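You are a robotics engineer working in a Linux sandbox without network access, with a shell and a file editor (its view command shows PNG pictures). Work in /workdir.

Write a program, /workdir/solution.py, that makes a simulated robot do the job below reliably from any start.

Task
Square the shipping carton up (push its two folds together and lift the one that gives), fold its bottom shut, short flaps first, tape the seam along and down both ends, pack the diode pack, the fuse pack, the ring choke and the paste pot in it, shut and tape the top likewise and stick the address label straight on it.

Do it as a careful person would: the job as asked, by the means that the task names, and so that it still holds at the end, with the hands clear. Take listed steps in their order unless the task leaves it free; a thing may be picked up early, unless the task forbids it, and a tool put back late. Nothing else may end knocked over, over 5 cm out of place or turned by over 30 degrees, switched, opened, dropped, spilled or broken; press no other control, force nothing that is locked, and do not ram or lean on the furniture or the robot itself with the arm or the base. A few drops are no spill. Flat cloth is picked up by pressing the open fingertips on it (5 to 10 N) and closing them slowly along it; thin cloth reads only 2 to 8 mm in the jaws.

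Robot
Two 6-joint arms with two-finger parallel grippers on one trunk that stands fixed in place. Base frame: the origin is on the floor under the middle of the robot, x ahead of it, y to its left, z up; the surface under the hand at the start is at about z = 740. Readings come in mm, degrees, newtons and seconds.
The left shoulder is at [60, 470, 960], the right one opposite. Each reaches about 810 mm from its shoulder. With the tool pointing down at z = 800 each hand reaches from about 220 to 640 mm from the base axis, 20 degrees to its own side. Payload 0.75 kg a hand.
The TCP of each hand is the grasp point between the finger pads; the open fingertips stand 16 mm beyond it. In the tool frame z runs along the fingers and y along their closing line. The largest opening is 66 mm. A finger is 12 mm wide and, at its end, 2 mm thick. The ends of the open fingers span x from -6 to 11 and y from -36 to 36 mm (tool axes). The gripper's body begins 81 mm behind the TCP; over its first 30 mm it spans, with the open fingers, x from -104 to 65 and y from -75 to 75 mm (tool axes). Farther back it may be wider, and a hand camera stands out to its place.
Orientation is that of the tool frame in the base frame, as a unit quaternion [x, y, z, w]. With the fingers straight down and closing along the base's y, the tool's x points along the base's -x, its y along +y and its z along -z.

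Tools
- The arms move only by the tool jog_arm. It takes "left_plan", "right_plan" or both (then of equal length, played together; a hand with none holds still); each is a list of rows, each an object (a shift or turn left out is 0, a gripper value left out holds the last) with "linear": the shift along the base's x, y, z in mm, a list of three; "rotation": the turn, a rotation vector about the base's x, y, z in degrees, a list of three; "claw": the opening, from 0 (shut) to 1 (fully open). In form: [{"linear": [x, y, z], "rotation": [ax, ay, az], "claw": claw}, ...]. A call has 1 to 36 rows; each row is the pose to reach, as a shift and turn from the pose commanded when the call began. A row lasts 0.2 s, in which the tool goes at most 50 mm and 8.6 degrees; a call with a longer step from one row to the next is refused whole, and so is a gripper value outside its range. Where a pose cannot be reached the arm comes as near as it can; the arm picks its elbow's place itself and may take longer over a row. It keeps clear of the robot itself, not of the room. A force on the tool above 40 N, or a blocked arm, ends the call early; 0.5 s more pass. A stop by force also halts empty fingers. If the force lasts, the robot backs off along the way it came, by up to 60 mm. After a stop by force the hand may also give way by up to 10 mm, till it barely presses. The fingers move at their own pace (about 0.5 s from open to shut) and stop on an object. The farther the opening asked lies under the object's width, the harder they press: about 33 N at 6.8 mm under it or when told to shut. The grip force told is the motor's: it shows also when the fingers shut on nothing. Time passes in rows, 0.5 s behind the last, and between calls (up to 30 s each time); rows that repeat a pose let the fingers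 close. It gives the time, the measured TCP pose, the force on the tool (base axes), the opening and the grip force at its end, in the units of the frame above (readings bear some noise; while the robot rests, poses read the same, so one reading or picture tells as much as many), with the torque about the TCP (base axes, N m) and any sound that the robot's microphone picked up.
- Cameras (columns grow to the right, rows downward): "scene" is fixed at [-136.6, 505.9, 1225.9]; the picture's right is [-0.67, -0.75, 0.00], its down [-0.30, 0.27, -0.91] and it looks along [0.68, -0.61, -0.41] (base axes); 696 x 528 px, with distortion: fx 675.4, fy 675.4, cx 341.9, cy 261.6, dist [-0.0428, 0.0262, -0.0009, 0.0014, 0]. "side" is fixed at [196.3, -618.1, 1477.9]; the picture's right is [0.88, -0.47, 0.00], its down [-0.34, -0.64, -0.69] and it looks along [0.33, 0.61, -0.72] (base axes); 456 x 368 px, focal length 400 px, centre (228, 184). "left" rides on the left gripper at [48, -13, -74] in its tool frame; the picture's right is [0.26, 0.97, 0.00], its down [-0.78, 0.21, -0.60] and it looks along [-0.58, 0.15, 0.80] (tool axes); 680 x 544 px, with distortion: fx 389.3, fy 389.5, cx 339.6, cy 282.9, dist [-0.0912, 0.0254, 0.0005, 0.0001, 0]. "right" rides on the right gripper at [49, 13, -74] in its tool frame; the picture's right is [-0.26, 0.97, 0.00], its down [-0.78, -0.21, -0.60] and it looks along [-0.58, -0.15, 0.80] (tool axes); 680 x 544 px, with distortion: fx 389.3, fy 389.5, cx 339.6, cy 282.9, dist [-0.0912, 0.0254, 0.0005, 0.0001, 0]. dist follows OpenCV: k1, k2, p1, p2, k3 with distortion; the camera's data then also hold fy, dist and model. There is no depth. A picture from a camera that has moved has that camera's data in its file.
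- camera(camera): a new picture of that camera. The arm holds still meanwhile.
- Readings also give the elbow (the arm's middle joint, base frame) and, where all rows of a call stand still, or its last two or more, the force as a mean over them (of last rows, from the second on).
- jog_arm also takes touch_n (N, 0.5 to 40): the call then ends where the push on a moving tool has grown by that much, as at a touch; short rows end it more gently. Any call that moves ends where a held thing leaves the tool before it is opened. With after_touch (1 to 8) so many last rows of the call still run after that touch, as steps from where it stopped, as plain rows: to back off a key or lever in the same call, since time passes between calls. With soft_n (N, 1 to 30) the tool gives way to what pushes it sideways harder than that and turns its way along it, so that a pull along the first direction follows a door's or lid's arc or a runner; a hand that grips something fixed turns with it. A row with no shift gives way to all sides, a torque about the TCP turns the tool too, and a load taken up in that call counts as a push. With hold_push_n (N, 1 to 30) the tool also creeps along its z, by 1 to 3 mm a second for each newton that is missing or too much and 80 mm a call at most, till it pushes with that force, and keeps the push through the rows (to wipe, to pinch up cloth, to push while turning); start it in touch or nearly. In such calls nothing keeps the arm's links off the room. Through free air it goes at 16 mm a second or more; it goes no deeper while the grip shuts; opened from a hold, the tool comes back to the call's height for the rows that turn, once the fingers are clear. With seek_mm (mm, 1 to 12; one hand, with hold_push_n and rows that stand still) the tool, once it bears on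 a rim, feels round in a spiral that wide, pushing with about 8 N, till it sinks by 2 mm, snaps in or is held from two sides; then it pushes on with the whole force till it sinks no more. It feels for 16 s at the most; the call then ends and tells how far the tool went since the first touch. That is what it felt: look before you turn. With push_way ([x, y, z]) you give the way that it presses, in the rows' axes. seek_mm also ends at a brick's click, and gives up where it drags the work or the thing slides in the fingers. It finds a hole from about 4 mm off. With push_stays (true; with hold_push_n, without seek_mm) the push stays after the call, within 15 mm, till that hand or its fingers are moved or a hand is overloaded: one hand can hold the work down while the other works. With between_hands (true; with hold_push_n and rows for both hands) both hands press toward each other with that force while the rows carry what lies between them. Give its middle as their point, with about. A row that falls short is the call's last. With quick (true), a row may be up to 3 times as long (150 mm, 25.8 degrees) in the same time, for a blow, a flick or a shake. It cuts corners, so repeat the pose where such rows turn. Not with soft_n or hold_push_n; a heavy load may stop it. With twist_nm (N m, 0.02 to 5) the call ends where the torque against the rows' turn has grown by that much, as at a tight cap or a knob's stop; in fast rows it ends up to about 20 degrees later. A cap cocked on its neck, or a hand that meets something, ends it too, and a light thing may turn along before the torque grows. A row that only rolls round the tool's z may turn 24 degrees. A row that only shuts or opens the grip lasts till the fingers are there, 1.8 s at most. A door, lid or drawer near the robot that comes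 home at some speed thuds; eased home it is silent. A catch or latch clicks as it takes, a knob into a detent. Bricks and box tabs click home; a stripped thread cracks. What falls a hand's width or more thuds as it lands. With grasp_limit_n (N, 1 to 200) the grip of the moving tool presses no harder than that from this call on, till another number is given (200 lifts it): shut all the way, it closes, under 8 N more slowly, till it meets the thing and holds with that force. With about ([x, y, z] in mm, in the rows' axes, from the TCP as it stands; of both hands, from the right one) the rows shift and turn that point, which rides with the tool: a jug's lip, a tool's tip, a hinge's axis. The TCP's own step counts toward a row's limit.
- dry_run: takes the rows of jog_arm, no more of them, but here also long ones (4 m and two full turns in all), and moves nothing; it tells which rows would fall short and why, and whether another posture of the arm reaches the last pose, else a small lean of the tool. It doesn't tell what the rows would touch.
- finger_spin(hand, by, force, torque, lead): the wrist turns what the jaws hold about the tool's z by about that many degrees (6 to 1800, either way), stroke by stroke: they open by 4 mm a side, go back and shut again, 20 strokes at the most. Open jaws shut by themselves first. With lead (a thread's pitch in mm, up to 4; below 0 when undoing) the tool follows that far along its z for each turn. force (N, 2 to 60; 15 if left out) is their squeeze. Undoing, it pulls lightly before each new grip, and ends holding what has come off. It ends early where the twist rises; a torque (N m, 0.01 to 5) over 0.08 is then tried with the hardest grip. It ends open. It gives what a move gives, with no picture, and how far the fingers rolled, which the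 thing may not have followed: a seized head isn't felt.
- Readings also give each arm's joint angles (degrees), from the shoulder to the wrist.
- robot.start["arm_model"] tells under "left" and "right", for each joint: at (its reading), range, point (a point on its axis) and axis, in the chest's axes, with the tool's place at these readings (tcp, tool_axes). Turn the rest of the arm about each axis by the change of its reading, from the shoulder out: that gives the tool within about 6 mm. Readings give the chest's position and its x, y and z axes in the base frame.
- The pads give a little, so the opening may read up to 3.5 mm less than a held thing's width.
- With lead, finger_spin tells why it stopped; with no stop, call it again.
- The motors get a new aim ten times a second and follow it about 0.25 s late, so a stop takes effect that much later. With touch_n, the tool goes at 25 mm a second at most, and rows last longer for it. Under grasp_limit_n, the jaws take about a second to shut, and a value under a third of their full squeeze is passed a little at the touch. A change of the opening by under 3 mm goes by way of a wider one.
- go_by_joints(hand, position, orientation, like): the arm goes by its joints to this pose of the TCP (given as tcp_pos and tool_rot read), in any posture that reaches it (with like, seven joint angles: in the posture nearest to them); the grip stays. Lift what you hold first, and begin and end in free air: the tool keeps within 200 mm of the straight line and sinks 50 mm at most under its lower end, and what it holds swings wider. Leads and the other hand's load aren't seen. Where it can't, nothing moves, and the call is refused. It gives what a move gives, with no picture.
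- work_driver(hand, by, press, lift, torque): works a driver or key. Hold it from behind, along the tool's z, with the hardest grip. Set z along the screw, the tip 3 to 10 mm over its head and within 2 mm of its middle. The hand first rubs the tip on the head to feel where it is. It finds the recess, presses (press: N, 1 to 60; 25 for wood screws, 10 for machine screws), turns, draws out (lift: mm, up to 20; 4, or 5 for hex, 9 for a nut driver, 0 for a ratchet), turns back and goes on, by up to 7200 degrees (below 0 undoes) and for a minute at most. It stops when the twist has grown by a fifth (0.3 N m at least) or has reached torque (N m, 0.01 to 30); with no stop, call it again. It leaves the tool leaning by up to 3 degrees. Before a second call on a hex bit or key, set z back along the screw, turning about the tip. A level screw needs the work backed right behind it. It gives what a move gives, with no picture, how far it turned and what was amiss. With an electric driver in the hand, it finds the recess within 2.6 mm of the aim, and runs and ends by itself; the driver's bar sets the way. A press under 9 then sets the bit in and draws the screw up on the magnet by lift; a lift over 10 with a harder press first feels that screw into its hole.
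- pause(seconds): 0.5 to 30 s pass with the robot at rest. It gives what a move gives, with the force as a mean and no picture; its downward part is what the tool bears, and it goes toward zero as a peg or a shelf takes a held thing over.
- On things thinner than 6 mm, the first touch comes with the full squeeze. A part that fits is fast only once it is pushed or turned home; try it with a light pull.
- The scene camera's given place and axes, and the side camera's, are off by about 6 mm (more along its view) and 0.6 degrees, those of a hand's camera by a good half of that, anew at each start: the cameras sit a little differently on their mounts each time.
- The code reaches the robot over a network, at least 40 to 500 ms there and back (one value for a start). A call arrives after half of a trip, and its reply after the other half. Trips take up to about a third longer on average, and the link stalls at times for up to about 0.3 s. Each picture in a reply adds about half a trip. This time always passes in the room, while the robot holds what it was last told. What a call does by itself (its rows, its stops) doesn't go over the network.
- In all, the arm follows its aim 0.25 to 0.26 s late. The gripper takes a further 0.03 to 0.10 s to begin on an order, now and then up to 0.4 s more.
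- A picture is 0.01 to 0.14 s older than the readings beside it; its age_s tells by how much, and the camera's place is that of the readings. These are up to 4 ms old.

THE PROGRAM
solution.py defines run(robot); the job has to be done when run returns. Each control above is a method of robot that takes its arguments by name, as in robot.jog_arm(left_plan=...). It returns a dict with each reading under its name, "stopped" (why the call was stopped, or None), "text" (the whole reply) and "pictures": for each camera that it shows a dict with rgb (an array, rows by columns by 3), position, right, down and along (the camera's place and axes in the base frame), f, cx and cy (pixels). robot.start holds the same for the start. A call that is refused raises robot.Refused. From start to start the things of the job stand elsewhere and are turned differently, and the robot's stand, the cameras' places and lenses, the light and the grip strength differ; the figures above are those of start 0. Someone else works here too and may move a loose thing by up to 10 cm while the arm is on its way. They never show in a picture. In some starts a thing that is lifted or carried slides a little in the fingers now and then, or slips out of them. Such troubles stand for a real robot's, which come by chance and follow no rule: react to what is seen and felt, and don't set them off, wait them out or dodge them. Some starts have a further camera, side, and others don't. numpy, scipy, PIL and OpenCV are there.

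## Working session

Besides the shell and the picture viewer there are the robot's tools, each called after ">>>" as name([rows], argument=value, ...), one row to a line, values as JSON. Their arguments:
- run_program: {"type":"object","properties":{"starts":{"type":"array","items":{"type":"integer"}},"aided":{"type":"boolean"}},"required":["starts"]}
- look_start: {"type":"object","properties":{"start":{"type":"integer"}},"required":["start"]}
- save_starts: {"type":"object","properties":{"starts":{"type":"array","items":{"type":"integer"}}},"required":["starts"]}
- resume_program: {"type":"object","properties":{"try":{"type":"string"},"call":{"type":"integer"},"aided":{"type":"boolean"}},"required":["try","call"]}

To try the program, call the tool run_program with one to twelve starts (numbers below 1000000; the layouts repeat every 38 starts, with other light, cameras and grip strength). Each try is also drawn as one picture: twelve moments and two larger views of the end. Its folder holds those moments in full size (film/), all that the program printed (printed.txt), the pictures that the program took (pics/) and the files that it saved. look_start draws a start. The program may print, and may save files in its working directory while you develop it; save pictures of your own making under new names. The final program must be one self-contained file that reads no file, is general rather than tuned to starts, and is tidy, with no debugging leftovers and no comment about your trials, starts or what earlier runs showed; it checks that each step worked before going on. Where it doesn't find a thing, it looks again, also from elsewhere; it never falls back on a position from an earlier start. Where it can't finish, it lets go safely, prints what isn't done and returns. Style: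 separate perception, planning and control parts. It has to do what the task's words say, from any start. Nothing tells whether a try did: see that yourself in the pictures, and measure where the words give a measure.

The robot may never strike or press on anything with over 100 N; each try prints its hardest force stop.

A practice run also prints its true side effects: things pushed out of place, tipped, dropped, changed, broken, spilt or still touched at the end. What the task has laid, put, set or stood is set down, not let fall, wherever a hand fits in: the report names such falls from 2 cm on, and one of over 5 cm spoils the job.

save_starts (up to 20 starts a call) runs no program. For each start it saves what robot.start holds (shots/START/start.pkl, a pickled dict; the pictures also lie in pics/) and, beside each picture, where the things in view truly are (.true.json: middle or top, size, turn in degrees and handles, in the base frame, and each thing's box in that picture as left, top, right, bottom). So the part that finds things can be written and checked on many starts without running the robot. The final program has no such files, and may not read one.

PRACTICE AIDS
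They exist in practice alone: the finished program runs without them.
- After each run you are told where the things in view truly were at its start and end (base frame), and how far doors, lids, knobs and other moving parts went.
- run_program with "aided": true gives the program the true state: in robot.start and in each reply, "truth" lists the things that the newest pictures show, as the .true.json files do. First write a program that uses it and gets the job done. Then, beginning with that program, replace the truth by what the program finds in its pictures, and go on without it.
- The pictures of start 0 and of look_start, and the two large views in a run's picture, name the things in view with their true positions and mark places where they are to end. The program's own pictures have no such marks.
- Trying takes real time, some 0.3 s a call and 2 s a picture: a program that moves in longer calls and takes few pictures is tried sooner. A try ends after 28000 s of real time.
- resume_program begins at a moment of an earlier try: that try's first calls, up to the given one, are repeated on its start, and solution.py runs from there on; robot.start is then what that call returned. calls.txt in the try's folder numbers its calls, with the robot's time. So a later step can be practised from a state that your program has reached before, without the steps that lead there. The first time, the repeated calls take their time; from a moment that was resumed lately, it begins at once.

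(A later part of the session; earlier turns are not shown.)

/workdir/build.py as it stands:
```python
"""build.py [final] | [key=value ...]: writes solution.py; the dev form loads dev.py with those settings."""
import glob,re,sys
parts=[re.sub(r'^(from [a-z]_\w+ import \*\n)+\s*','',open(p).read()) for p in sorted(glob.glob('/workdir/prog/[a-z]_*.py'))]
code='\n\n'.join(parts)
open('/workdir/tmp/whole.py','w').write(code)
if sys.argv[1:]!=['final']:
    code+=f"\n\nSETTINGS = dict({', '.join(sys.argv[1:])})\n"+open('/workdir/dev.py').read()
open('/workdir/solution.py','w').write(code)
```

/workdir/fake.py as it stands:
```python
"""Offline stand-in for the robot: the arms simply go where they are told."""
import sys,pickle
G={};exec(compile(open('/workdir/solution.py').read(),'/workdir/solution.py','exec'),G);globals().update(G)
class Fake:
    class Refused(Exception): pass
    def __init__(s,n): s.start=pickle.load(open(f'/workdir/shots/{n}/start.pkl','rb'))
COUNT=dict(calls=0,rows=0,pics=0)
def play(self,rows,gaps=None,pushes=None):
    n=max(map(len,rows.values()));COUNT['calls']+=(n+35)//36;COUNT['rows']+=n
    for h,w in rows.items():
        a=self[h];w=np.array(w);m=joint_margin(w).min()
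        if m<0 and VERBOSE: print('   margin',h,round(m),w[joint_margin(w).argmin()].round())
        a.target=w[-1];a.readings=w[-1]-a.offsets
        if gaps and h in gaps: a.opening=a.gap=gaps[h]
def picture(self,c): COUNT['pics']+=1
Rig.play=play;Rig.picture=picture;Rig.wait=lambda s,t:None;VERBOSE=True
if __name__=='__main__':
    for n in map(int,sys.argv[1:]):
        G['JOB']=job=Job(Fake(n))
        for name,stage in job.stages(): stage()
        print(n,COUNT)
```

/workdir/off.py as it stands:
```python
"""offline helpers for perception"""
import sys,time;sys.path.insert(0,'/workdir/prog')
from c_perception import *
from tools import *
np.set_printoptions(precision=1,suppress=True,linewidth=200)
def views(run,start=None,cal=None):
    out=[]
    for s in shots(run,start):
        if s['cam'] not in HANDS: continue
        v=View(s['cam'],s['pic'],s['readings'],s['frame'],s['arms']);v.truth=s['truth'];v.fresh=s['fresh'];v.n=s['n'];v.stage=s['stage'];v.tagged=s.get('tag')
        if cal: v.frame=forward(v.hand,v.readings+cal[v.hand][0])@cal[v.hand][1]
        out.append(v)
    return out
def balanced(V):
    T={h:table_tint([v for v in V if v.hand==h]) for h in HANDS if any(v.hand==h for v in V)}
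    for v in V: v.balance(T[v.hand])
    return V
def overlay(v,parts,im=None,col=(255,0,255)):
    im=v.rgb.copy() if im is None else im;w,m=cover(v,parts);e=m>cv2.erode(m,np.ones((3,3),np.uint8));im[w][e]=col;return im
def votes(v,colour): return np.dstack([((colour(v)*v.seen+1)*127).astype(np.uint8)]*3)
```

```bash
        """The thing is in a hand now."""
        if name in GOODS:
            del self.goods[name]
        else:
            setattr(self, name, None)

    def lose(self, name, frame):
        """The thing has left the hand at that frame, and lies about there."""
        below = flat_pose(*frame[:2, 3], self.floor_at(frame[:3, 3]) + GUN_HALF * (name == 'gun'), atan2(-frame[0, 1], frame[1, 1]))
        if name in GOODS:
            self.goods[name] = below
        else:
            setattr(self, name, below)

    def only(self, *names):''')
sub('b_models.py','''@dataclass
class Scene:''','''def load_balls(name, grip):
    """The balls, in the tool's frame, of a thing that is held at the pose grip in its own frame."""
    if name == 'label':
        return np.array([(0, 0, 30, 45.0), (0, -45, 50, 45)])
    size = GOODS.get(name)
    return moved_balls(inverse(grip), GUN_BALLS if size is None else balls_in(size * (-0.5, -0.5, 0), size * (0.5, 0.5, 1), 10))


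@dataclass
class Scene:''')
# control
sub('e_control.py','''        self.load = NO_BALLS
        self.read(reply)''','''        self.release()
        self.read(reply)''')
sub('e_control.py','''    def recalibrate(''','''    def hold(self, name, grip):
        self.held, self.load = (name, grip), load_balls(name, grip)

    def release(self):
        self.held, self.load = None, NO_BALLS

    def recalibrate(''')
sub('e_control.py','''class Rig:''','''def holds(arm):
    """Whether the jaws stand as far apart as the held thing is thick; a label is too thin to tell."""
    name = arm.held[0]
    return name == 'label' or arm.gap > (GOODS[name][2] - 8 if name in GOODS else 9)


class Rig:''')
sub('e_control.py','''    def wait(self''','''    def feel_down(self, *hands):
        """Lowers the hands until something holds each of them back."""
        for _ in range(7):
            sinking = [hand for hand in hands if (self[hand].tool - self[hand].goal)[2, 3] < 3.5]
            if not sinking:
                return
            self.move(step=3, hold=2, **{hand: shifted(self[hand].goal, -4 * Z) for hand in sinking})
        raise Trouble('the fingertips do not meet the bench')

    def wait(self''')
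# planning
p='d_stages.py'
sub(p,'''def toward_shoulder(''','''def lowest(tool):
    return apply(tool, TIP)[:, 2].min()


def toward_shoulder(''')
sub(p,'''            if score - cost <= best['value']:
                return False
        best.update(value=score - cost,''','''            value = score - cost - 30 * (score < 0)
            if value <= best['value']:
                return False
        best.update(value=value,''')
sub(p,'''# ---- Squaring up.''','''def plan_retreat(scene, hand, tool, gap, load, other):
    """A pose a little farther from everything, or None if the hand is clear."""
    reach = Reach(hand, scene.blocks(), gap=gap, load=load, other=[other] * 2)
    if reach.margins([[tool]])[0] > ENOUGH:
        return None
    away = unit((tool[:3, 3] - (scene.carton.middle if scene.carton else SHOULDER[OTHER[hand]])) * (1, 1, 0) + 1e-6)
    goals = [shifted(tool, 45 * unit(way)) for way in (-tool[:3, 2], Z - tool[:3, 2], Z, away + Z, away)]
    margins = reach.margins([[goal] for goal in goals]) + reach.margins([[blend(tool, goal, 0.4)] for goal in goals])
    return goals[int(np.argmax(margins + (4, 3, 4, 0, 0)))] if margins.max() > -60 else None


# ---- Squaring up.''')
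sub(p,'''def plan_pinch(''','''def plan_tumble(scene, carton):
    """Where the carton is to be after the next quarter turn that brings its shut end down."""
    def scores(there):
        yield plan_carry(scene, carton, there).score
        if carton.standing:
            yield plan_carry(scene, there, tumbled(there, way)).score

    def tumbled(start, angle):
        return start.at(start.frame @ pose(rot_y(angle))).on(scene.table)

    found = []
    for way in (90, -90):
        if tumbled(carton, way).frame[2, 2] < 0.5:
            found.append(best_place(tumbled(carton, way), (), scores, 0))
    return max(found, key=lambda pair: pair[0])[1]


def plan_pinch(''')
sub(p,'''    here = np.append(carton.middle[:2], yaw_of(carton.frame))''','''    here = np.append(carton.middle[:2], yaw_of(carton.frame))''')
sub(p,'start.up[2:] == UPRIGHT[2:] and start.skew > 45:','start.pinchable:')
s=open('/workdir/prog/'+p).read()
i=s.index('def gun_wrench');j=s.index('def plan_taping')
s=s[:i]+'''def gun_wrench(tool, force):
    """What the hand has to bear for the gun's weight and for a force at its roller."""
    gun, tcp, weight = tool @ inverse(DEEP_GRIP), tool[:3, 3], GUN_WEIGHT * Z
    moment = np.cross(gun[:3, 3] - tcp, force) + np.cross(apply(gun, GUN_MIDDLE) - tcp, weight)
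    return np.append(force + 1.4 * weight, moment / 1000)


def gun_way(scene, start, goal, load):
    """Poses for straight moves, on which the gun keeps hanging as it does."""
    def tool(corners_, leg, share):
        return blend(corners_[leg], corners_[leg + 1], share)

    top = max(start[2, 3], goal[2, 3])
    options = [(rise / 30 + abs(late - 0.5) * 2, (start, shifted(via, Z * (top + rise - via[2, 3])), goal)) for rise in (0, 40, 80)
               for late in (0, 0.5, 1) for via in (blend(start, goal, late), pose(blend(start, goal, 0.5)[:3, :3], (start[0, 3], goal[1, 3], 0)),
                                                   pose(blend(start, goal, 0.5)[:3, :3], (goal[0, 3], start[1, 3], 0)))]
    samples = [(0, 0.33), (0, 0.67), (0, 1), (1, 0.33), (1, 0.67)]
    _, best = Reach('right', scene.blocks(), gap=22, load=load, elbow=54).best(tool, samples, options)
    return [best(0, 1), goal]


'''+s[j:]
i=s.index('def held_balls');j=s.index('def grip_of');s=s[:i]+s[j:]
i=s.index('def plan_handover');j=s.index('def plan_placing')
s=s[:i]+'''def handover_spots(scene, name):
    """Frames on the bench with room for a good and for the right hand that takes it, each with a cost."""
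    spots = [(abs(y + 90) / 100, flat_pose(x, y, scene.table, toward_shoulder('left', np.array([x, y, 0])) + swing))
             for x in (scene.edge[0, 3] + 65, 400, 460, 520) for y in (-20, -60, -100, -140, -180) for swing in (0, -25)]
    frames, blocks = np.array([frame for _, frame in spots]), scene.blocks('table', name)
    reach = Reach('right', blocks, gap=FULL_GAP)
    grip = grip_of('ring choke', 20, 0, 8)
    room = np.maximum(*(reach.margins((frames @ turned @ grip)[:, None]) for turned in (WORLD, flat_pose(0, 0, 0, 180))))
    return list(itertools.compress(spots, (room > 10) & (block_gaps(frames[:, None, :3, 3], 0, blocks) > 55)))


def plan_handover(scene, name, grips, hand='left'):
    """Where a hand sets a thing down; the tool takes a height above that place."""
    def tool(value, height):
        return shifted(value, height * Z)

    options = [(cost + extra, frame @ turned @ grip) for cost, frame in handover_spots(scene, name) for extra, grip in grips
               for turned in (WORLD, flat_pose(0, 0, 0, 180))[:1 + (hand == 'right' or name == 'label')]]
    if not options:
        return Plan(-99, {})
    return plan_hands(scene, [(0,), (50,)], None, Wish(hand, tool, options, FULL_GAP), touched=('table',))


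def handover_grips(scene, name):
    """The left hand's grips on a good, each with a cost that also tells how well it can then be set down."""
    grips = [grip_of(name, lean, roll, 4 if name == 'ring choke' else 8) for lean in (18, 26, 34, 42, 50) for roll in (0, 180)]
    scores = [plan_handover(scene, name, [(0, grip)]).score for grip in grips]
    return [(max(ENOUGH - score, 0) + index / 4, grip) for index, (score, grip) in enumerate(zip(scores, grips)) if score > 0]


'''+s[j:]
s=s.replace('''    askew = [(0, WORLD)]''','''    if not grips:
        return Plan(-99, {}), None
    askew = [(0, WORLD)]''').replace('min(GOODS[name][1] + 18, FULL_GAP)','min(GOODS[name][1] + 20, FULL_GAP) if name in GOODS else 20')
open('/workdir/prog/'+p,'w').write(s)
# perception
p='c_perception.py'
sub(p,'''    period: int = 360
''','''    period: int = 360
    good_fit: float = 0.5

    @property
    def centre(self):
        return np.append(np.mean([part[:, :2].mean(0) for part in self.parts], axis=0), 0)

    def centred(self):
        return replace(self, parts=[part - self.centre for part in self.parts])
''')
s=open('/workdir/prog/'+p).read()
i=s.index('    looks = LOOKS[name]\n');j=s.index('def locate_carton')
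s=s[:i]+'''    if not views:
        return near, -1.0
    looks, centre = LOOKS[name].centred(), pose(None, LOOKS[name].centre)
    start = search(views, looks, near @ centre, reach, swing) if reach else near @ centre
    values, quality = fit(views, looks.colour, lambda v: [apply(nudged(start, v), part) for part in looks.parts],
                          (6, 6, 4 * (looks.period > 10), rise), 5)
    return nudged(start, values) @ inverse(centre), quality


def giving_way(views, middle):
    """The flat carton's frame with x toward the fold that gives: the slots of its upper side lie nearer the other."""
    def light(along):
        slot = [(along, side * across, 11) for side in (-1, 1) for across in range(55, 111, 2)]
        lines = [np.concatenate([seen_values(view, view.light, apply(middle, np.add(slot, shift * X))) for view in views])
                 for shift in range(-6, 7)]
        return min(line.mean() if len(line) > 10 else np.nan for line in lines)
    return middle @ flat_pose(0, 0, 0, 180) if light(30) < light(-30) - 0.25 else middle


'''+s[j:]
i=s.index('def find_edge')
s=s[:i]+'''def disagreement(view, carton):
    """The share of the carton's image, and of the cardboard in view, in which the two do not match."""
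    window, part = cover(view, [corners(solid) for solid in carton.blocks()])
    mask, margin = np.zeros(PICTURE[::-1], np.uint8), np.ones((25, 25), np.uint8)
    mask[window] = part
    votes = board_colour(view) * view.seen
    wrong = ((votes < -0.5) & (cv2.erode(mask, margin) > 0)) | ((votes > 0.5) & (cv2.dilate(mask, margin) == 0))
    return wrong.sum() / (((mask > 0) & view.seen).sum() + 20000)


def find_edge(views, table):
    """A frame on the bench's near edge, with x pointing inward."""
    ends = np.array([(280, -650, table), (280, 250, table)])

    def parts(values):
        edge = ends + np.outer((values[0] + values[1], values[0] - values[1]), X)
        return [np.array([point + depth * X for point in pair for depth in (0, 330 - point[0])])
                for pair in itertools.pairwise(np.linspace(*edge, 7))]

    values, _ = fit(views, bench_colour, parts, (16, 8), 4)
    return flat_pose(280 + values[0], -200, table, atan2(values[1], 450))


def seen_values(view, image, points):
    """The image's values at those of the points that the view sees."""
    pixels = view.project(points).round().astype(int)
    columns, rows = pixels[((pixels >= 0) & (pixels < PICTURE)).all(1)].T
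    return image[rows, columns][view.seen[rows, columns]]


def share_of(views, colour, points):
    """In what share of the points, as far as the views see them, the colour shows."""
    votes = np.concatenate([seen_values(view, colour(view), points) for view in views])
    return np.mean(votes > 0) if len(votes) > len(points) / 4 else np.nan
'''
s=s.replace("up=tuple(np.clip(start.up + values[4:], -60, 92))","up=tuple(np.clip(start.up + values[4:], -60, 92).tolist())")
open('/workdir/prog/'+p,'w').write(s)
E
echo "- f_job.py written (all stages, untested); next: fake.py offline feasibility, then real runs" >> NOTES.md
cat > tmp/p.py <<'E'
import sys;sys.path.insert(0,'/workdir')
from off import *
C=pickle.load(open('tmp/cal50.pkl','rb'))
for n,z in zip((3,9,15,16,27,34),(737.2,742,740.3,741.5,740.2,740.7)):
    V=balanced(views(50,n,C[n][0]));T=V[-1].truth;t=time.time()
    g,q=locate(V[19:21],'gun',flat_pose(625,-540,z+29,0),180,40)
    m,q2=locate(V[18:20],'flat carton',flat_pose(460,-160,z,-90),180)
    E=find_edge(V[15:21],z)
    print(n,'gun',apply(g,(-142.6,47.5,0))-T['red tape gun']['centre'],round(yaw_of(g)-T['red tape gun']['yaw'],1),round(q,2),'carton',flat_carton(m).footing()[:3,3]-T['c']['centre'],round(yaw_of(giving_way(V[18:20],m))-T['c']['yaw'],1),round(yaw_of(giving_way(V[18:20],m@flat_pose(0,0,0,180)))-T['c']['yaw'],1),round(q2,2),'edge',E[:2,3],round(yaw_of(E),1),round(time.time()-t,1))
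E
python tmp/p.py
```

```text
3 gun [ 0.9  0.3 -2.8] -0.0 0.93 carton [-3.5  1.6 -4.8] 0.0 -0.0 0.86 edge [ 278. -200.] 0.4 0.7
9 gun [-7.6 -6.5  2. ] 0.0 0.91 carton [-6.9 -3.1  0. ] -0.2 -0.3 0.86 edge [ 222. -200.] -0.6 0.6
15 gun [3.9 1.5 0.3] 0.8 0.88 carton [-1.5  0.7 -1.7] 0.8 0.7 0.8 edge [ 230. -200.] 0.4 0.7
16 gun [8.6 1.7 1.5] 0.2 0.88 carton [ 3.8  3.6 -0.5] 0.8 0.7 0.86 edge [ 284. -200.] 0.5 0.9
27 gun [-1.5 -3.   0.2] -0.2 0.89 carton [-1.6 -2.2 -1.8] -0.3 -0.3 0.84 edge [ 228. -200.] -0.5 1.0
34 gun [-8.  -2.9  0.7] 0.0 0.85 carton [-7.5 -1.5 -1.3] -0.2 -0.3 0.84 edge [ 272. -200.] -0.1 0.7
```

```bash
cd /workdir; ls; wc -l prog/*.py dev.py fake.py off.py build.py
```

```text
ba1.py
ba2.py
ba3.py
ba4.py
build.py
cr.py
dev.py
dry.py
fake.py
g1.py
g2.py
g3.py
g4.py
g5.py
g6.py
hull.py
off.py
pics
prog
runs
shots
show.py
solution.py
src
start0
tmp
tools.py
   211 prog/a_geometry.py
   243 prog/b_models.py
   400 prog/c_perception.py
   165 prog/d_planning.py
   602 prog/d_stages.py
   223 prog/e_control.py
   705 prog/f_job.py
    54 dev.py
    21 fake.py
    20 off.py
     8 build.py
  2652 total
```

```bash
cd /workdir; cat prog/a_geometry.py prog/b_models.py
```

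```text
"""Squares a flat carton, tapes its bottom, packs four goods, tapes the top and labels it.

The parts, in order: geometry and kinematics, models of the things, perception, planning,
control, and the job itself. Lengths are in mm, angles in degrees, forces in newtons.
"""
import contextlib
import functools
import itertools
from dataclasses import dataclass, field, replace

import cv2
import numpy as np
from scipy.sparse import coo_matrix
from scipy.sparse.csgraph import connected_components
from scipy.spatial.transform import Rotation


class Trouble(Exception):
    """A step did not go as it should."""


# ======================================================================================
# Geometry and kinematics
# ======================================================================================

X, Y, Z = np.eye(3)
WORLD = np.eye(4)


def sin(angle):
    return np.sin(np.radians(angle))


def cos(angle):
    return np.cos(np.radians(angle))


def atan2(y, x):
    return np.degrees(np.arctan2(y, x))


def wrap(angle, period=360):
    """The angle brought into the period around zero."""
    return (angle + period / 2) % period - period / 2


def unit(vector):
    return np.asarray(vector, float) / np.linalg.norm(vector)


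def heading(azimuth):
    return np.array([cos(azimuth), sin(azimuth), 0.0])


def turn(axis, angle):
    """Rotation matrix, or stack of them, about the axis 0, 1 or 2."""
    angle = np.asarray(angle, float)
    i, j = (axis + 1) % 3, (axis + 2) % 3
    matrix = np.zeros(angle.shape + (3, 3))
    matrix[..., axis, axis] = 1
    matrix[..., i, i] = matrix[..., j, j] = cos(angle)
    matrix[..., j, i] = sin(angle)
    matrix[..., i, j] = -matrix[..., j, i]
    return matrix


def rot_x(angle):
    return turn(0, angle)


def rot_y(angle):
    return turn(1, angle)


def rot_z(angle):
    return turn(2, angle)


def from_rotvec(vector):
    return cv2.Rodrigues(np.radians(np.asarray(vector, float)))[0]


def to_rotvec(matrix):
    return Rotation.from_matrix(matrix).as_rotvec(degrees=True)


def axes_from(z, x):
    """Rotation with the given z axis and with its x axis as near to x as can be."""
    z = unit(z)
    x = unit(x - np.dot(x, z) * z)
    return np.column_stack([x, np.cross(z, x), z])


def leaning(azimuth, lean, roll):
    """Tool axes: fingers down, the wrist leaning toward the azimuth; at roll 0 the camera is below."""
    return rot_z(azimuth) @ rot_y(lean) @ np.diag([1.0, -1.0, -1.0]) @ rot_z(roll)


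def pose(rotation=None, position=(0, 0, 0)):
    matrix = np.eye(4)
    if rotation is not None:
        matrix[:3, :3] = rotation
    matrix[:3, 3] = position
    return matrix


def flat_pose(x, y, z, yaw):
    return pose(rot_z(yaw), (x, y, z))


def yaw_of(frame):
    return atan2(frame[1, 0], frame[0, 0])


def inverse(frame):
    return pose(frame[:3, :3].T, -frame[:3, :3].T @ frame[:3, 3])


def apply(frame, points):
    return np.asarray(points, float) @ frame[:3, :3].T + frame[:3, 3]


def shifted(frame, shift):
    return pose(frame[:3, :3], frame[:3, 3] + shift)


def backed(tool, length):
    """The tool's pose drawn back along its fingers."""
    return shifted(tool, -length * tool[:3, 2])


def blend(start, end, share):
    rotation = from_rotvec(share * to_rotvec(end[:3, :3] @ start[:3, :3].T)) @ start[:3, :3]
    return pose(rotation, start[:3, 3] + share * (end[:3, 3] - start[:3, 3]))


def apart(a, b):
    """Distance and angle between two poses."""
    cosine = (np.trace(a[:3, :3].T @ b[:3, :3]) - 1) / 2
    return np.linalg.norm(a[:3, 3] - b[:3, 3]), np.degrees(np.arccos(np.clip(cosine, -1, 1)))


HANDS = ('left', 'right')
OTHER = {'left': 'right', 'right': 'left'}
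SIDE = {'left': -1, 'right': 1}
SHOULDER = {'left': np.array([60.0, 470, 960]), 'right': np.array([60.0, -470, 960])}
UPPER_ARM = np.array([59.55, 0, 300])
FOREARM, WRIST_TO_TCP, FULL_GAP = 300.0, 199.75, 66.0
JOINT_LOW = np.array([-175, -104, 2, -175, 0, -175.0])    # the wrist is kept on one side of its singularity
JOINT_HIGH = np.array([175, 70, 178, 175, 126, 175.0])
FINGERTIP = np.array([3, 0, 16.0])


def links(hand, joints):
    """Rotations behind each joint, the elbow and the wrist, for one posture or a stack of them."""
    joints = np.asarray(joints, float)
    rotations, rotation = [], np.eye(3)
    for k, axis in enumerate((2, 1, 1, 2, 1, 2)):
        rotation = rotation @ turn(axis, joints[..., k] * (SIDE[hand] if axis == 2 else 1))
        rotations.append(rotation)
    elbow = SHOULDER[hand] + rotations[1] @ UPPER_ARM
    return rotations, elbow, elbow + FOREARM * rotations[2][..., 2]


def forward(hand, joints):
    rotations, _, wrist = links(hand, joints)
    return pose(rotations[5], wrist + WRIST_TO_TCP * rotations[5][:, 2])


def joint_axes(hand, joints):
    """A point on each joint's axis, the axes' directions, and the TCP."""
    r, elbow, wrist = links(hand, joints)
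    side = SIDE[hand]
    points = np.array([SHOULDER[hand], SHOULDER[hand], elbow, wrist, wrist, wrist])
    axes = np.array([side * r[0][:, 2], r[1][:, 1], r[2][:, 1], side * r[3][:, 2], r[4][:, 1], side * r[5][:, 2]])
    return points, axes, wrist + WRIST_TO_TCP * r[5][:, 2]


def jacobian(hand, joints):
    """The TCP's motion, in metres and radians, for a radian of each joint."""
    points, axes, tcp = joint_axes(hand, joints)
    return np.vstack([np.cross(axes, tcp - points).T / 1000, axes.T])


def postures(hand, tools):
    """Joint angles for a stack of tool poses; rows of NaN where a pose is out of reach."""
    tools = np.asarray(tools, float)
    wrist = tools[..., :3, 3] - WRIST_TO_TCP * tools[..., :3, 2] - SHOULDER[hand]
    upper, crook = np.linalg.norm(UPPER_ARM), atan2(UPPER_ARM[0], UPPER_ARM[2])
    cosine = ((wrist ** 2).sum(-1) - upper ** 2 - FOREARM ** 2) / (2 * upper * FOREARM)
    bend = np.degrees(np.arccos(np.where(np.abs(cosine) <= 1, cosine, np.nan)))
    swing = atan2(wrist[..., 1], wrist[..., 0])
    pitch = (atan2(np.hypot(wrist[..., 0], wrist[..., 1]), wrist[..., 2])
             - atan2(FOREARM * sin(bend), upper + FOREARM * cos(bend)))
    m = np.swapaxes(rot_z(swing) @ rot_y(pitch + bend), -1, -2) @ tools[..., :3, :3]
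    side = SIDE[hand]
    return np.stack([side * swing, pitch - crook, bend + crook, side * atan2(m[..., 1, 2], m[..., 0, 2]),
                     np.degrees(np.arccos(np.clip(m[..., 2, 2], -1, 1))),
                     side * atan2(m[..., 2, 1], -m[..., 2, 0])], -1)


def with_tip_at(rotation, point, tip=FINGERTIP):
    """Tool pose that puts a point of the fingers on a point in the room."""
    return pose(rotation, point - rotation @ np.asarray(tip, float))


def touching(rotation, point, normal, gap=0.0):
    """Tool pose whose foremost fingertip corner lies in the face through point with that normal."""
    local = rotation.T @ normal
    lead = 5 * abs(local[0]) + (gap / 2 + 2) * abs(local[1])
    return with_tip_at(rotation, point + lead * normal)
from a_geometry import *


# ======================================================================================
# Models of the robot and the things. A block is a frame and its three half sizes.
# ======================================================================================

CORNERS = np.array(list(itertools.product((-1, 1), repeat=3)), float)
MOUNT = {'left': pose(axes_from((-0.5763, 0.1522, 0.803), np.array((0.2565, 0.9666, 0))), (48.4, -12.8, -73.9)),
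         'right': pose(axes_from((-0.5763, -0.1522, 0.803), np.array((-0.2565, 0.9666, 0))), (48.4, 12.8, -73.9))}
NO_BALLS = np.zeros((0, 4))


def block(frame, low, high):
    low, high = np.asarray(low, float), np.asarray(high, float)
    return frame @ pose(None, (low + high) / 2), np.abs(high - low) / 2


def corners(solid):
    return apply(solid[0], CORNERS * solid[1])


def balls_in(low, high, radius):
    """Rows of x, y, z and radius that fill a box."""
    axes = [np.linspace(a + radius, b - radius, int(np.ceil((b - a - 2 * radius) / (1.25 * radius))) + 1)
            if b - a > 2 * radius else [(a + b) / 2] for a, b in zip(low, high)]
    centres = np.stack(np.meshgrid(*axes), -1).reshape(-1, 3)
    return np.column_stack([centres, np.full(len(centres), radius)])


def moved_balls(frame, balls):
    return np.column_stack([apply(frame, balls[:, :3]), balls[:, 3]])


@functools.cache
def finger_balls(gap):
    slices = ((13, -3, 9, 4), (6, -4, 10, 6), (-2, -6, 11, 9), (-12, -9, 14, 13), (-25, -14, 18, 18),
              (-42, -18, 22, 22), (-64, -25, 29, 27))
    return np.vstack([balls_in((low, side * (gap + thick) / 2, z), (high, side * (gap + thick) / 2, z), max(thick / 2, 3))
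                      for z, low, high, thick in slices for side in (-1, 1)])


@functools.cache
def body_balls(hand):
    camera = 13 * SIDE[hand]
    return np.vstack([balls_in((-24, -78, -97), (24, 78, -97), 17), balls_in((-5, 0, -215), (-5, 0, -100), 36),
                      balls_in((33, camera - 21, -86), (66, camera + 21, -86), 16),
                      balls_in((25, camera, -105), (55, camera, -105), 14),
                      balls_in((-108, -27, -117), (-35, 27, -117), 22)])


def arm_balls(hand, joints, tool_balls):
    """Centres and radii of the tool's balls, then of the forearm's, for a posture or a stack of them."""
    rotations, elbow, wrist = links(hand, joints)
    tcp = wrist + WRIST_TO_TCP * rotations[5][..., 2]
    share = np.linspace(0, 1, 8)[:, None]
    forearm = elbow[..., None, :] * (1 - share) + wrist[..., None, :] * share
    tool = tcp[..., None, :] + tool_balls[:, :3] @ np.swapaxes(rotations[5], -1, -2)
    return np.concatenate([tool, forearm], -2), np.append(tool_balls[:, 3], (62, 55, 45, 40, 40, 40, 38, 40))


LENGTH, WIDTH, HEIGHT, FLAP, BOARD = 200.0, 140.0, 91.0, 70.0, 3.5
SHORT_HINGE, LONG_HINGE = 42.0, 45.5
OUTER = np.array([LENGTH + 2 * BOARD, WIDTH + 2 * BOARD, HEIGHT + 2 * BOARD]) / 2
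UPRIGHT, SHUT, FLAT = (0, 0, 0, 0), (90, 90, 90, 90), 2.0
LYING = pose(rot_x(90), (0, 0, OUTER[1]))


@dataclass(frozen=True)
class Carton:
    """The frame lies in the middle of the squared carton, x along the seam, z toward the flaps in work.

    skew is the angle between the walls. up and down hold the flaps' angles from straight out,
    for the walls at +x, -x, +y and -y.
    """
    frame: np.ndarray
    skew: float = 90.0
    up: tuple = UPRIGHT
    down: tuple = UPRIGHT

    def walls(self):
        """For each wall: a frame on its inner face with x outward, its half length and its hinges' height."""
        slant = WIDTH * heading(self.skew)
        base = np.array([0, -WIDTH / 2, 0])
        places = ((base + X * LENGTH / 2 + slant / 2, self.skew - 90), (base - X * LENGTH / 2 + slant / 2, self.skew + 90),
                  (base + slant, 90), (base, -90))
        return [(self.frame @ flat_pose(*middle, yaw), half, hinge) for (middle, yaw), half, hinge in
                zip(places, (WIDTH / 2, WIDTH / 2, LENGTH / 2, LENGTH / 2), (SHORT_HINGE,) * 2 + (LONG_HINGE,) * 2)]

    def blocks(self):
        return [(self.frame @ frame, half) for frame, half in carton_blocks(self.skew, self.up, self.down)]

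    def boards(self):
        solids = []
        for (wall, half, hinge), up, down in zip(self.walls(), self.up, self.down):
            solids.append(block(wall, (0, -half, -hinge), (BOARD, half, hinge)))
            for end, angle in ((1, up), (-1, down)):
                flap = wall @ pose(rot_y(-end * angle), (0, 0, end * hinge))
                solids.append(block(flap, (0, 1.5 - half, 0), (BOARD, half - 1.5, end * FLAP)))
        return solids

    def flap(self, index, angle):
        """A frame on the hinge of an up flap at that angle: x out of its outer face, z toward its edge."""
        wall, _, hinge = self.walls()[index]
        return wall @ pose(rot_y(-angle), (0, 0, hinge))

    def points(self):
        """Points spread over the boards."""
        spread = np.array([(0, y, z) for y in np.linspace(-1, 1, 7) for z in (-1, -0.33, 0.33, 1)])
        return np.vstack([apply(frame, spread * half) for frame, half in self.blocks()])

    @property
    def middle(self):
        return apply(self.frame, WIDTH / 2 * (heading(self.skew) - Y))

    @property
    def standing(self):
        return self.frame[2, 2] > 0.5

    @property
    def lying(self):
        return self.frame[2, 1] > 0.5

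    @property
    def pinchable(self):
        return self.standing and max(self.up[2:]) < 15

    @property
    def top(self):
        return self.frame[2, 3] + OUTER[2]

    def at(self, frame):
        return replace(self, frame=frame)

    def moved(self, shift, swing):
        """The same carton, turned about the vertical through its middle and shifted."""
        return self.at(pose(rot_z(swing), self.middle + shift) @ shifted(self.frame, -self.middle))

    def on(self, table):
        """The same carton, raised or lowered to rest on the table."""
        return self.at(shifted(self.frame, Z * (table - min(corners(solid)[:, 2].min() for solid in self.blocks()))))

    def footing(self):
        """For a carton that lies on its wall: a frame under that wall's middle, x toward the right fold, z up."""
        return self.frame @ inverse(LYING)


@functools.lru_cache(200)
def carton_blocks(skew, up, down):
    return Carton(WORLD, skew, up, down).boards()


def flat_carton(middle):
    return Carton(middle @ pose(None, (-WIDTH / 2, 0, 0)) @ LYING, FLAT)


# The tape gun's frame lies in its roller: x from the handle to the nose, z along the roller.
GUN_HALF = 29.0
GUN_WEIGHT, GUN_MIDDLE = 5.0, np.array([-110, 45, 0.0])
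GUN_BLOCKS = (((-162, 4, -29), (-52, 114, 29)), ((-296, 20, -29), (-160, 44, 20)), ((-60, -14, -29), (14, 40, 35)))
GUN_BALLS = np.vstack([balls_in((-296, 21, -14), (-160, 43, 14), 13), balls_in((-60, -12, -29), (12, 12, 40), 12),
                       balls_in((-50, 12, -29), (-8, 30, 29), 9),
                       [(-107 + 36 * cos(a), 59 + 36 * sin(a), z, 20) for a in range(0, 360, 30) for z in (-9, 9)]])
ROLLER = 12.5

FEEDER_SIZE = np.array([118, 120, 75.0])
LABEL_SIZE = np.array([114, 76.0])
TRAY_SIZE = np.array([210, 170, 12.0])
TRAY_FLOOR = 5.0
GOODS = {'diode pack': np.array([80, 45, 28.0]), 'fuse pack': np.array([60, 40, 30.0]),
         'ring choke': np.array([46, 46, 22.0]), 'paste pot': np.array([46, 46, 30.0])}
ROUND = ('ring choke', 'paste pot')


def standing(frame, size):
    """The block of a thing whose frame lies in the middle of its foot."""
    return block(frame, size * (-0.5, -0.5, 0), size * (0.5, 0.5, 1))


def load_balls(name, grip):
    """The balls, in the tool's frame, of a thing that is held at the pose grip in its own frame."""
    if name == 'label':
        return np.array([(0, 0, 30, 45.0), (0, -45, 50, 45)])
    size = GOODS.get(name)
    return moved_balls(inverse(grip), GUN_BALLS if size is None else balls_in(size * (-0.5, -0.5, 0), size * (0.5, 0.5, 1), 10))


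@dataclass
class Scene:
    """What is known of the room. Until a part of it is seen, a generous block stands for it."""
    table: float = 741.0
    edge: np.ndarray = field(default_factory=lambda: flat_pose(280, -475, 741, 0))
    card: list = field(default_factory=lambda: [block(WORLD, (630, -600, 740), (900, 500, 1020))])
    carton: Carton = None
    gun: np.ndarray = None
    feeder: np.ndarray = None
    label: np.ndarray = None
    tray: np.ndarray = None
    goods: dict = field(default_factory=dict)

    def solids(self):
        found = {'table': [block(self.edge, (0, -600, -100), (900, 1500, 0))], 'card': self.card,
                 'stand': [block(WORLD, (-300, -700, 600), (170, 700, 835))]
                 + [block(pose(None, place), (-55, -55, -130), (55, 55, 25)) for place in SHOULDER.values()]}
        if self.carton is not None:
            found['carton'] = self.carton.blocks()
        if self.gun is not None:
            found['gun'] = [block(self.gun, *extent) for extent in GUN_BLOCKS]
        if self.feeder is not None:
            found['feeder'] = [standing(self.feeder, FEEDER_SIZE)]
        if self.label is not None:
            found['label'] = [standing(self.label, np.append(LABEL_SIZE, 2))]
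        if self.tray is not None:
            found['tray'] = [standing(self.tray, TRAY_SIZE)]
        found.update({name: [standing(frame, GOODS[name])] for name, frame in self.goods.items()})
        if self.feeder is None or self.carton is None:
            found['unseen'] = [block(WORLD, (240, -800, 740), (900, 500, self.table + 90))]
        return found

    def floor_at(self, point):
        on_tray = (np.abs(apply(inverse(self.tray), point)[:2]) < TRAY_SIZE[:2] / 2).all()
        return self.table + TRAY_FLOOR * on_tray

    def take(self, name):
        """The thing is in a hand now."""
        if name in GOODS:
            del self.goods[name]
        else:
            setattr(self, name, None)

    def lose(self, name, frame):
        """The thing has left the hand at that frame, and lies about there."""
        below = flat_pose(*frame[:2, 3], self.floor_at(frame[:3, 3]) + GUN_HALF * (name == 'gun'), atan2(-frame[0, 1], frame[1, 1]))
        if name in GOODS:
            self.goods[name] = below
        else:
            setattr(self, name, below)

    def only(self, *names):
        return [solid for name in names for solid in self.solids()[name]]

    def blocks(self, *spared):
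        return [solid for name, solids in self.solids().items() if name not in spared for solid in solids]
```

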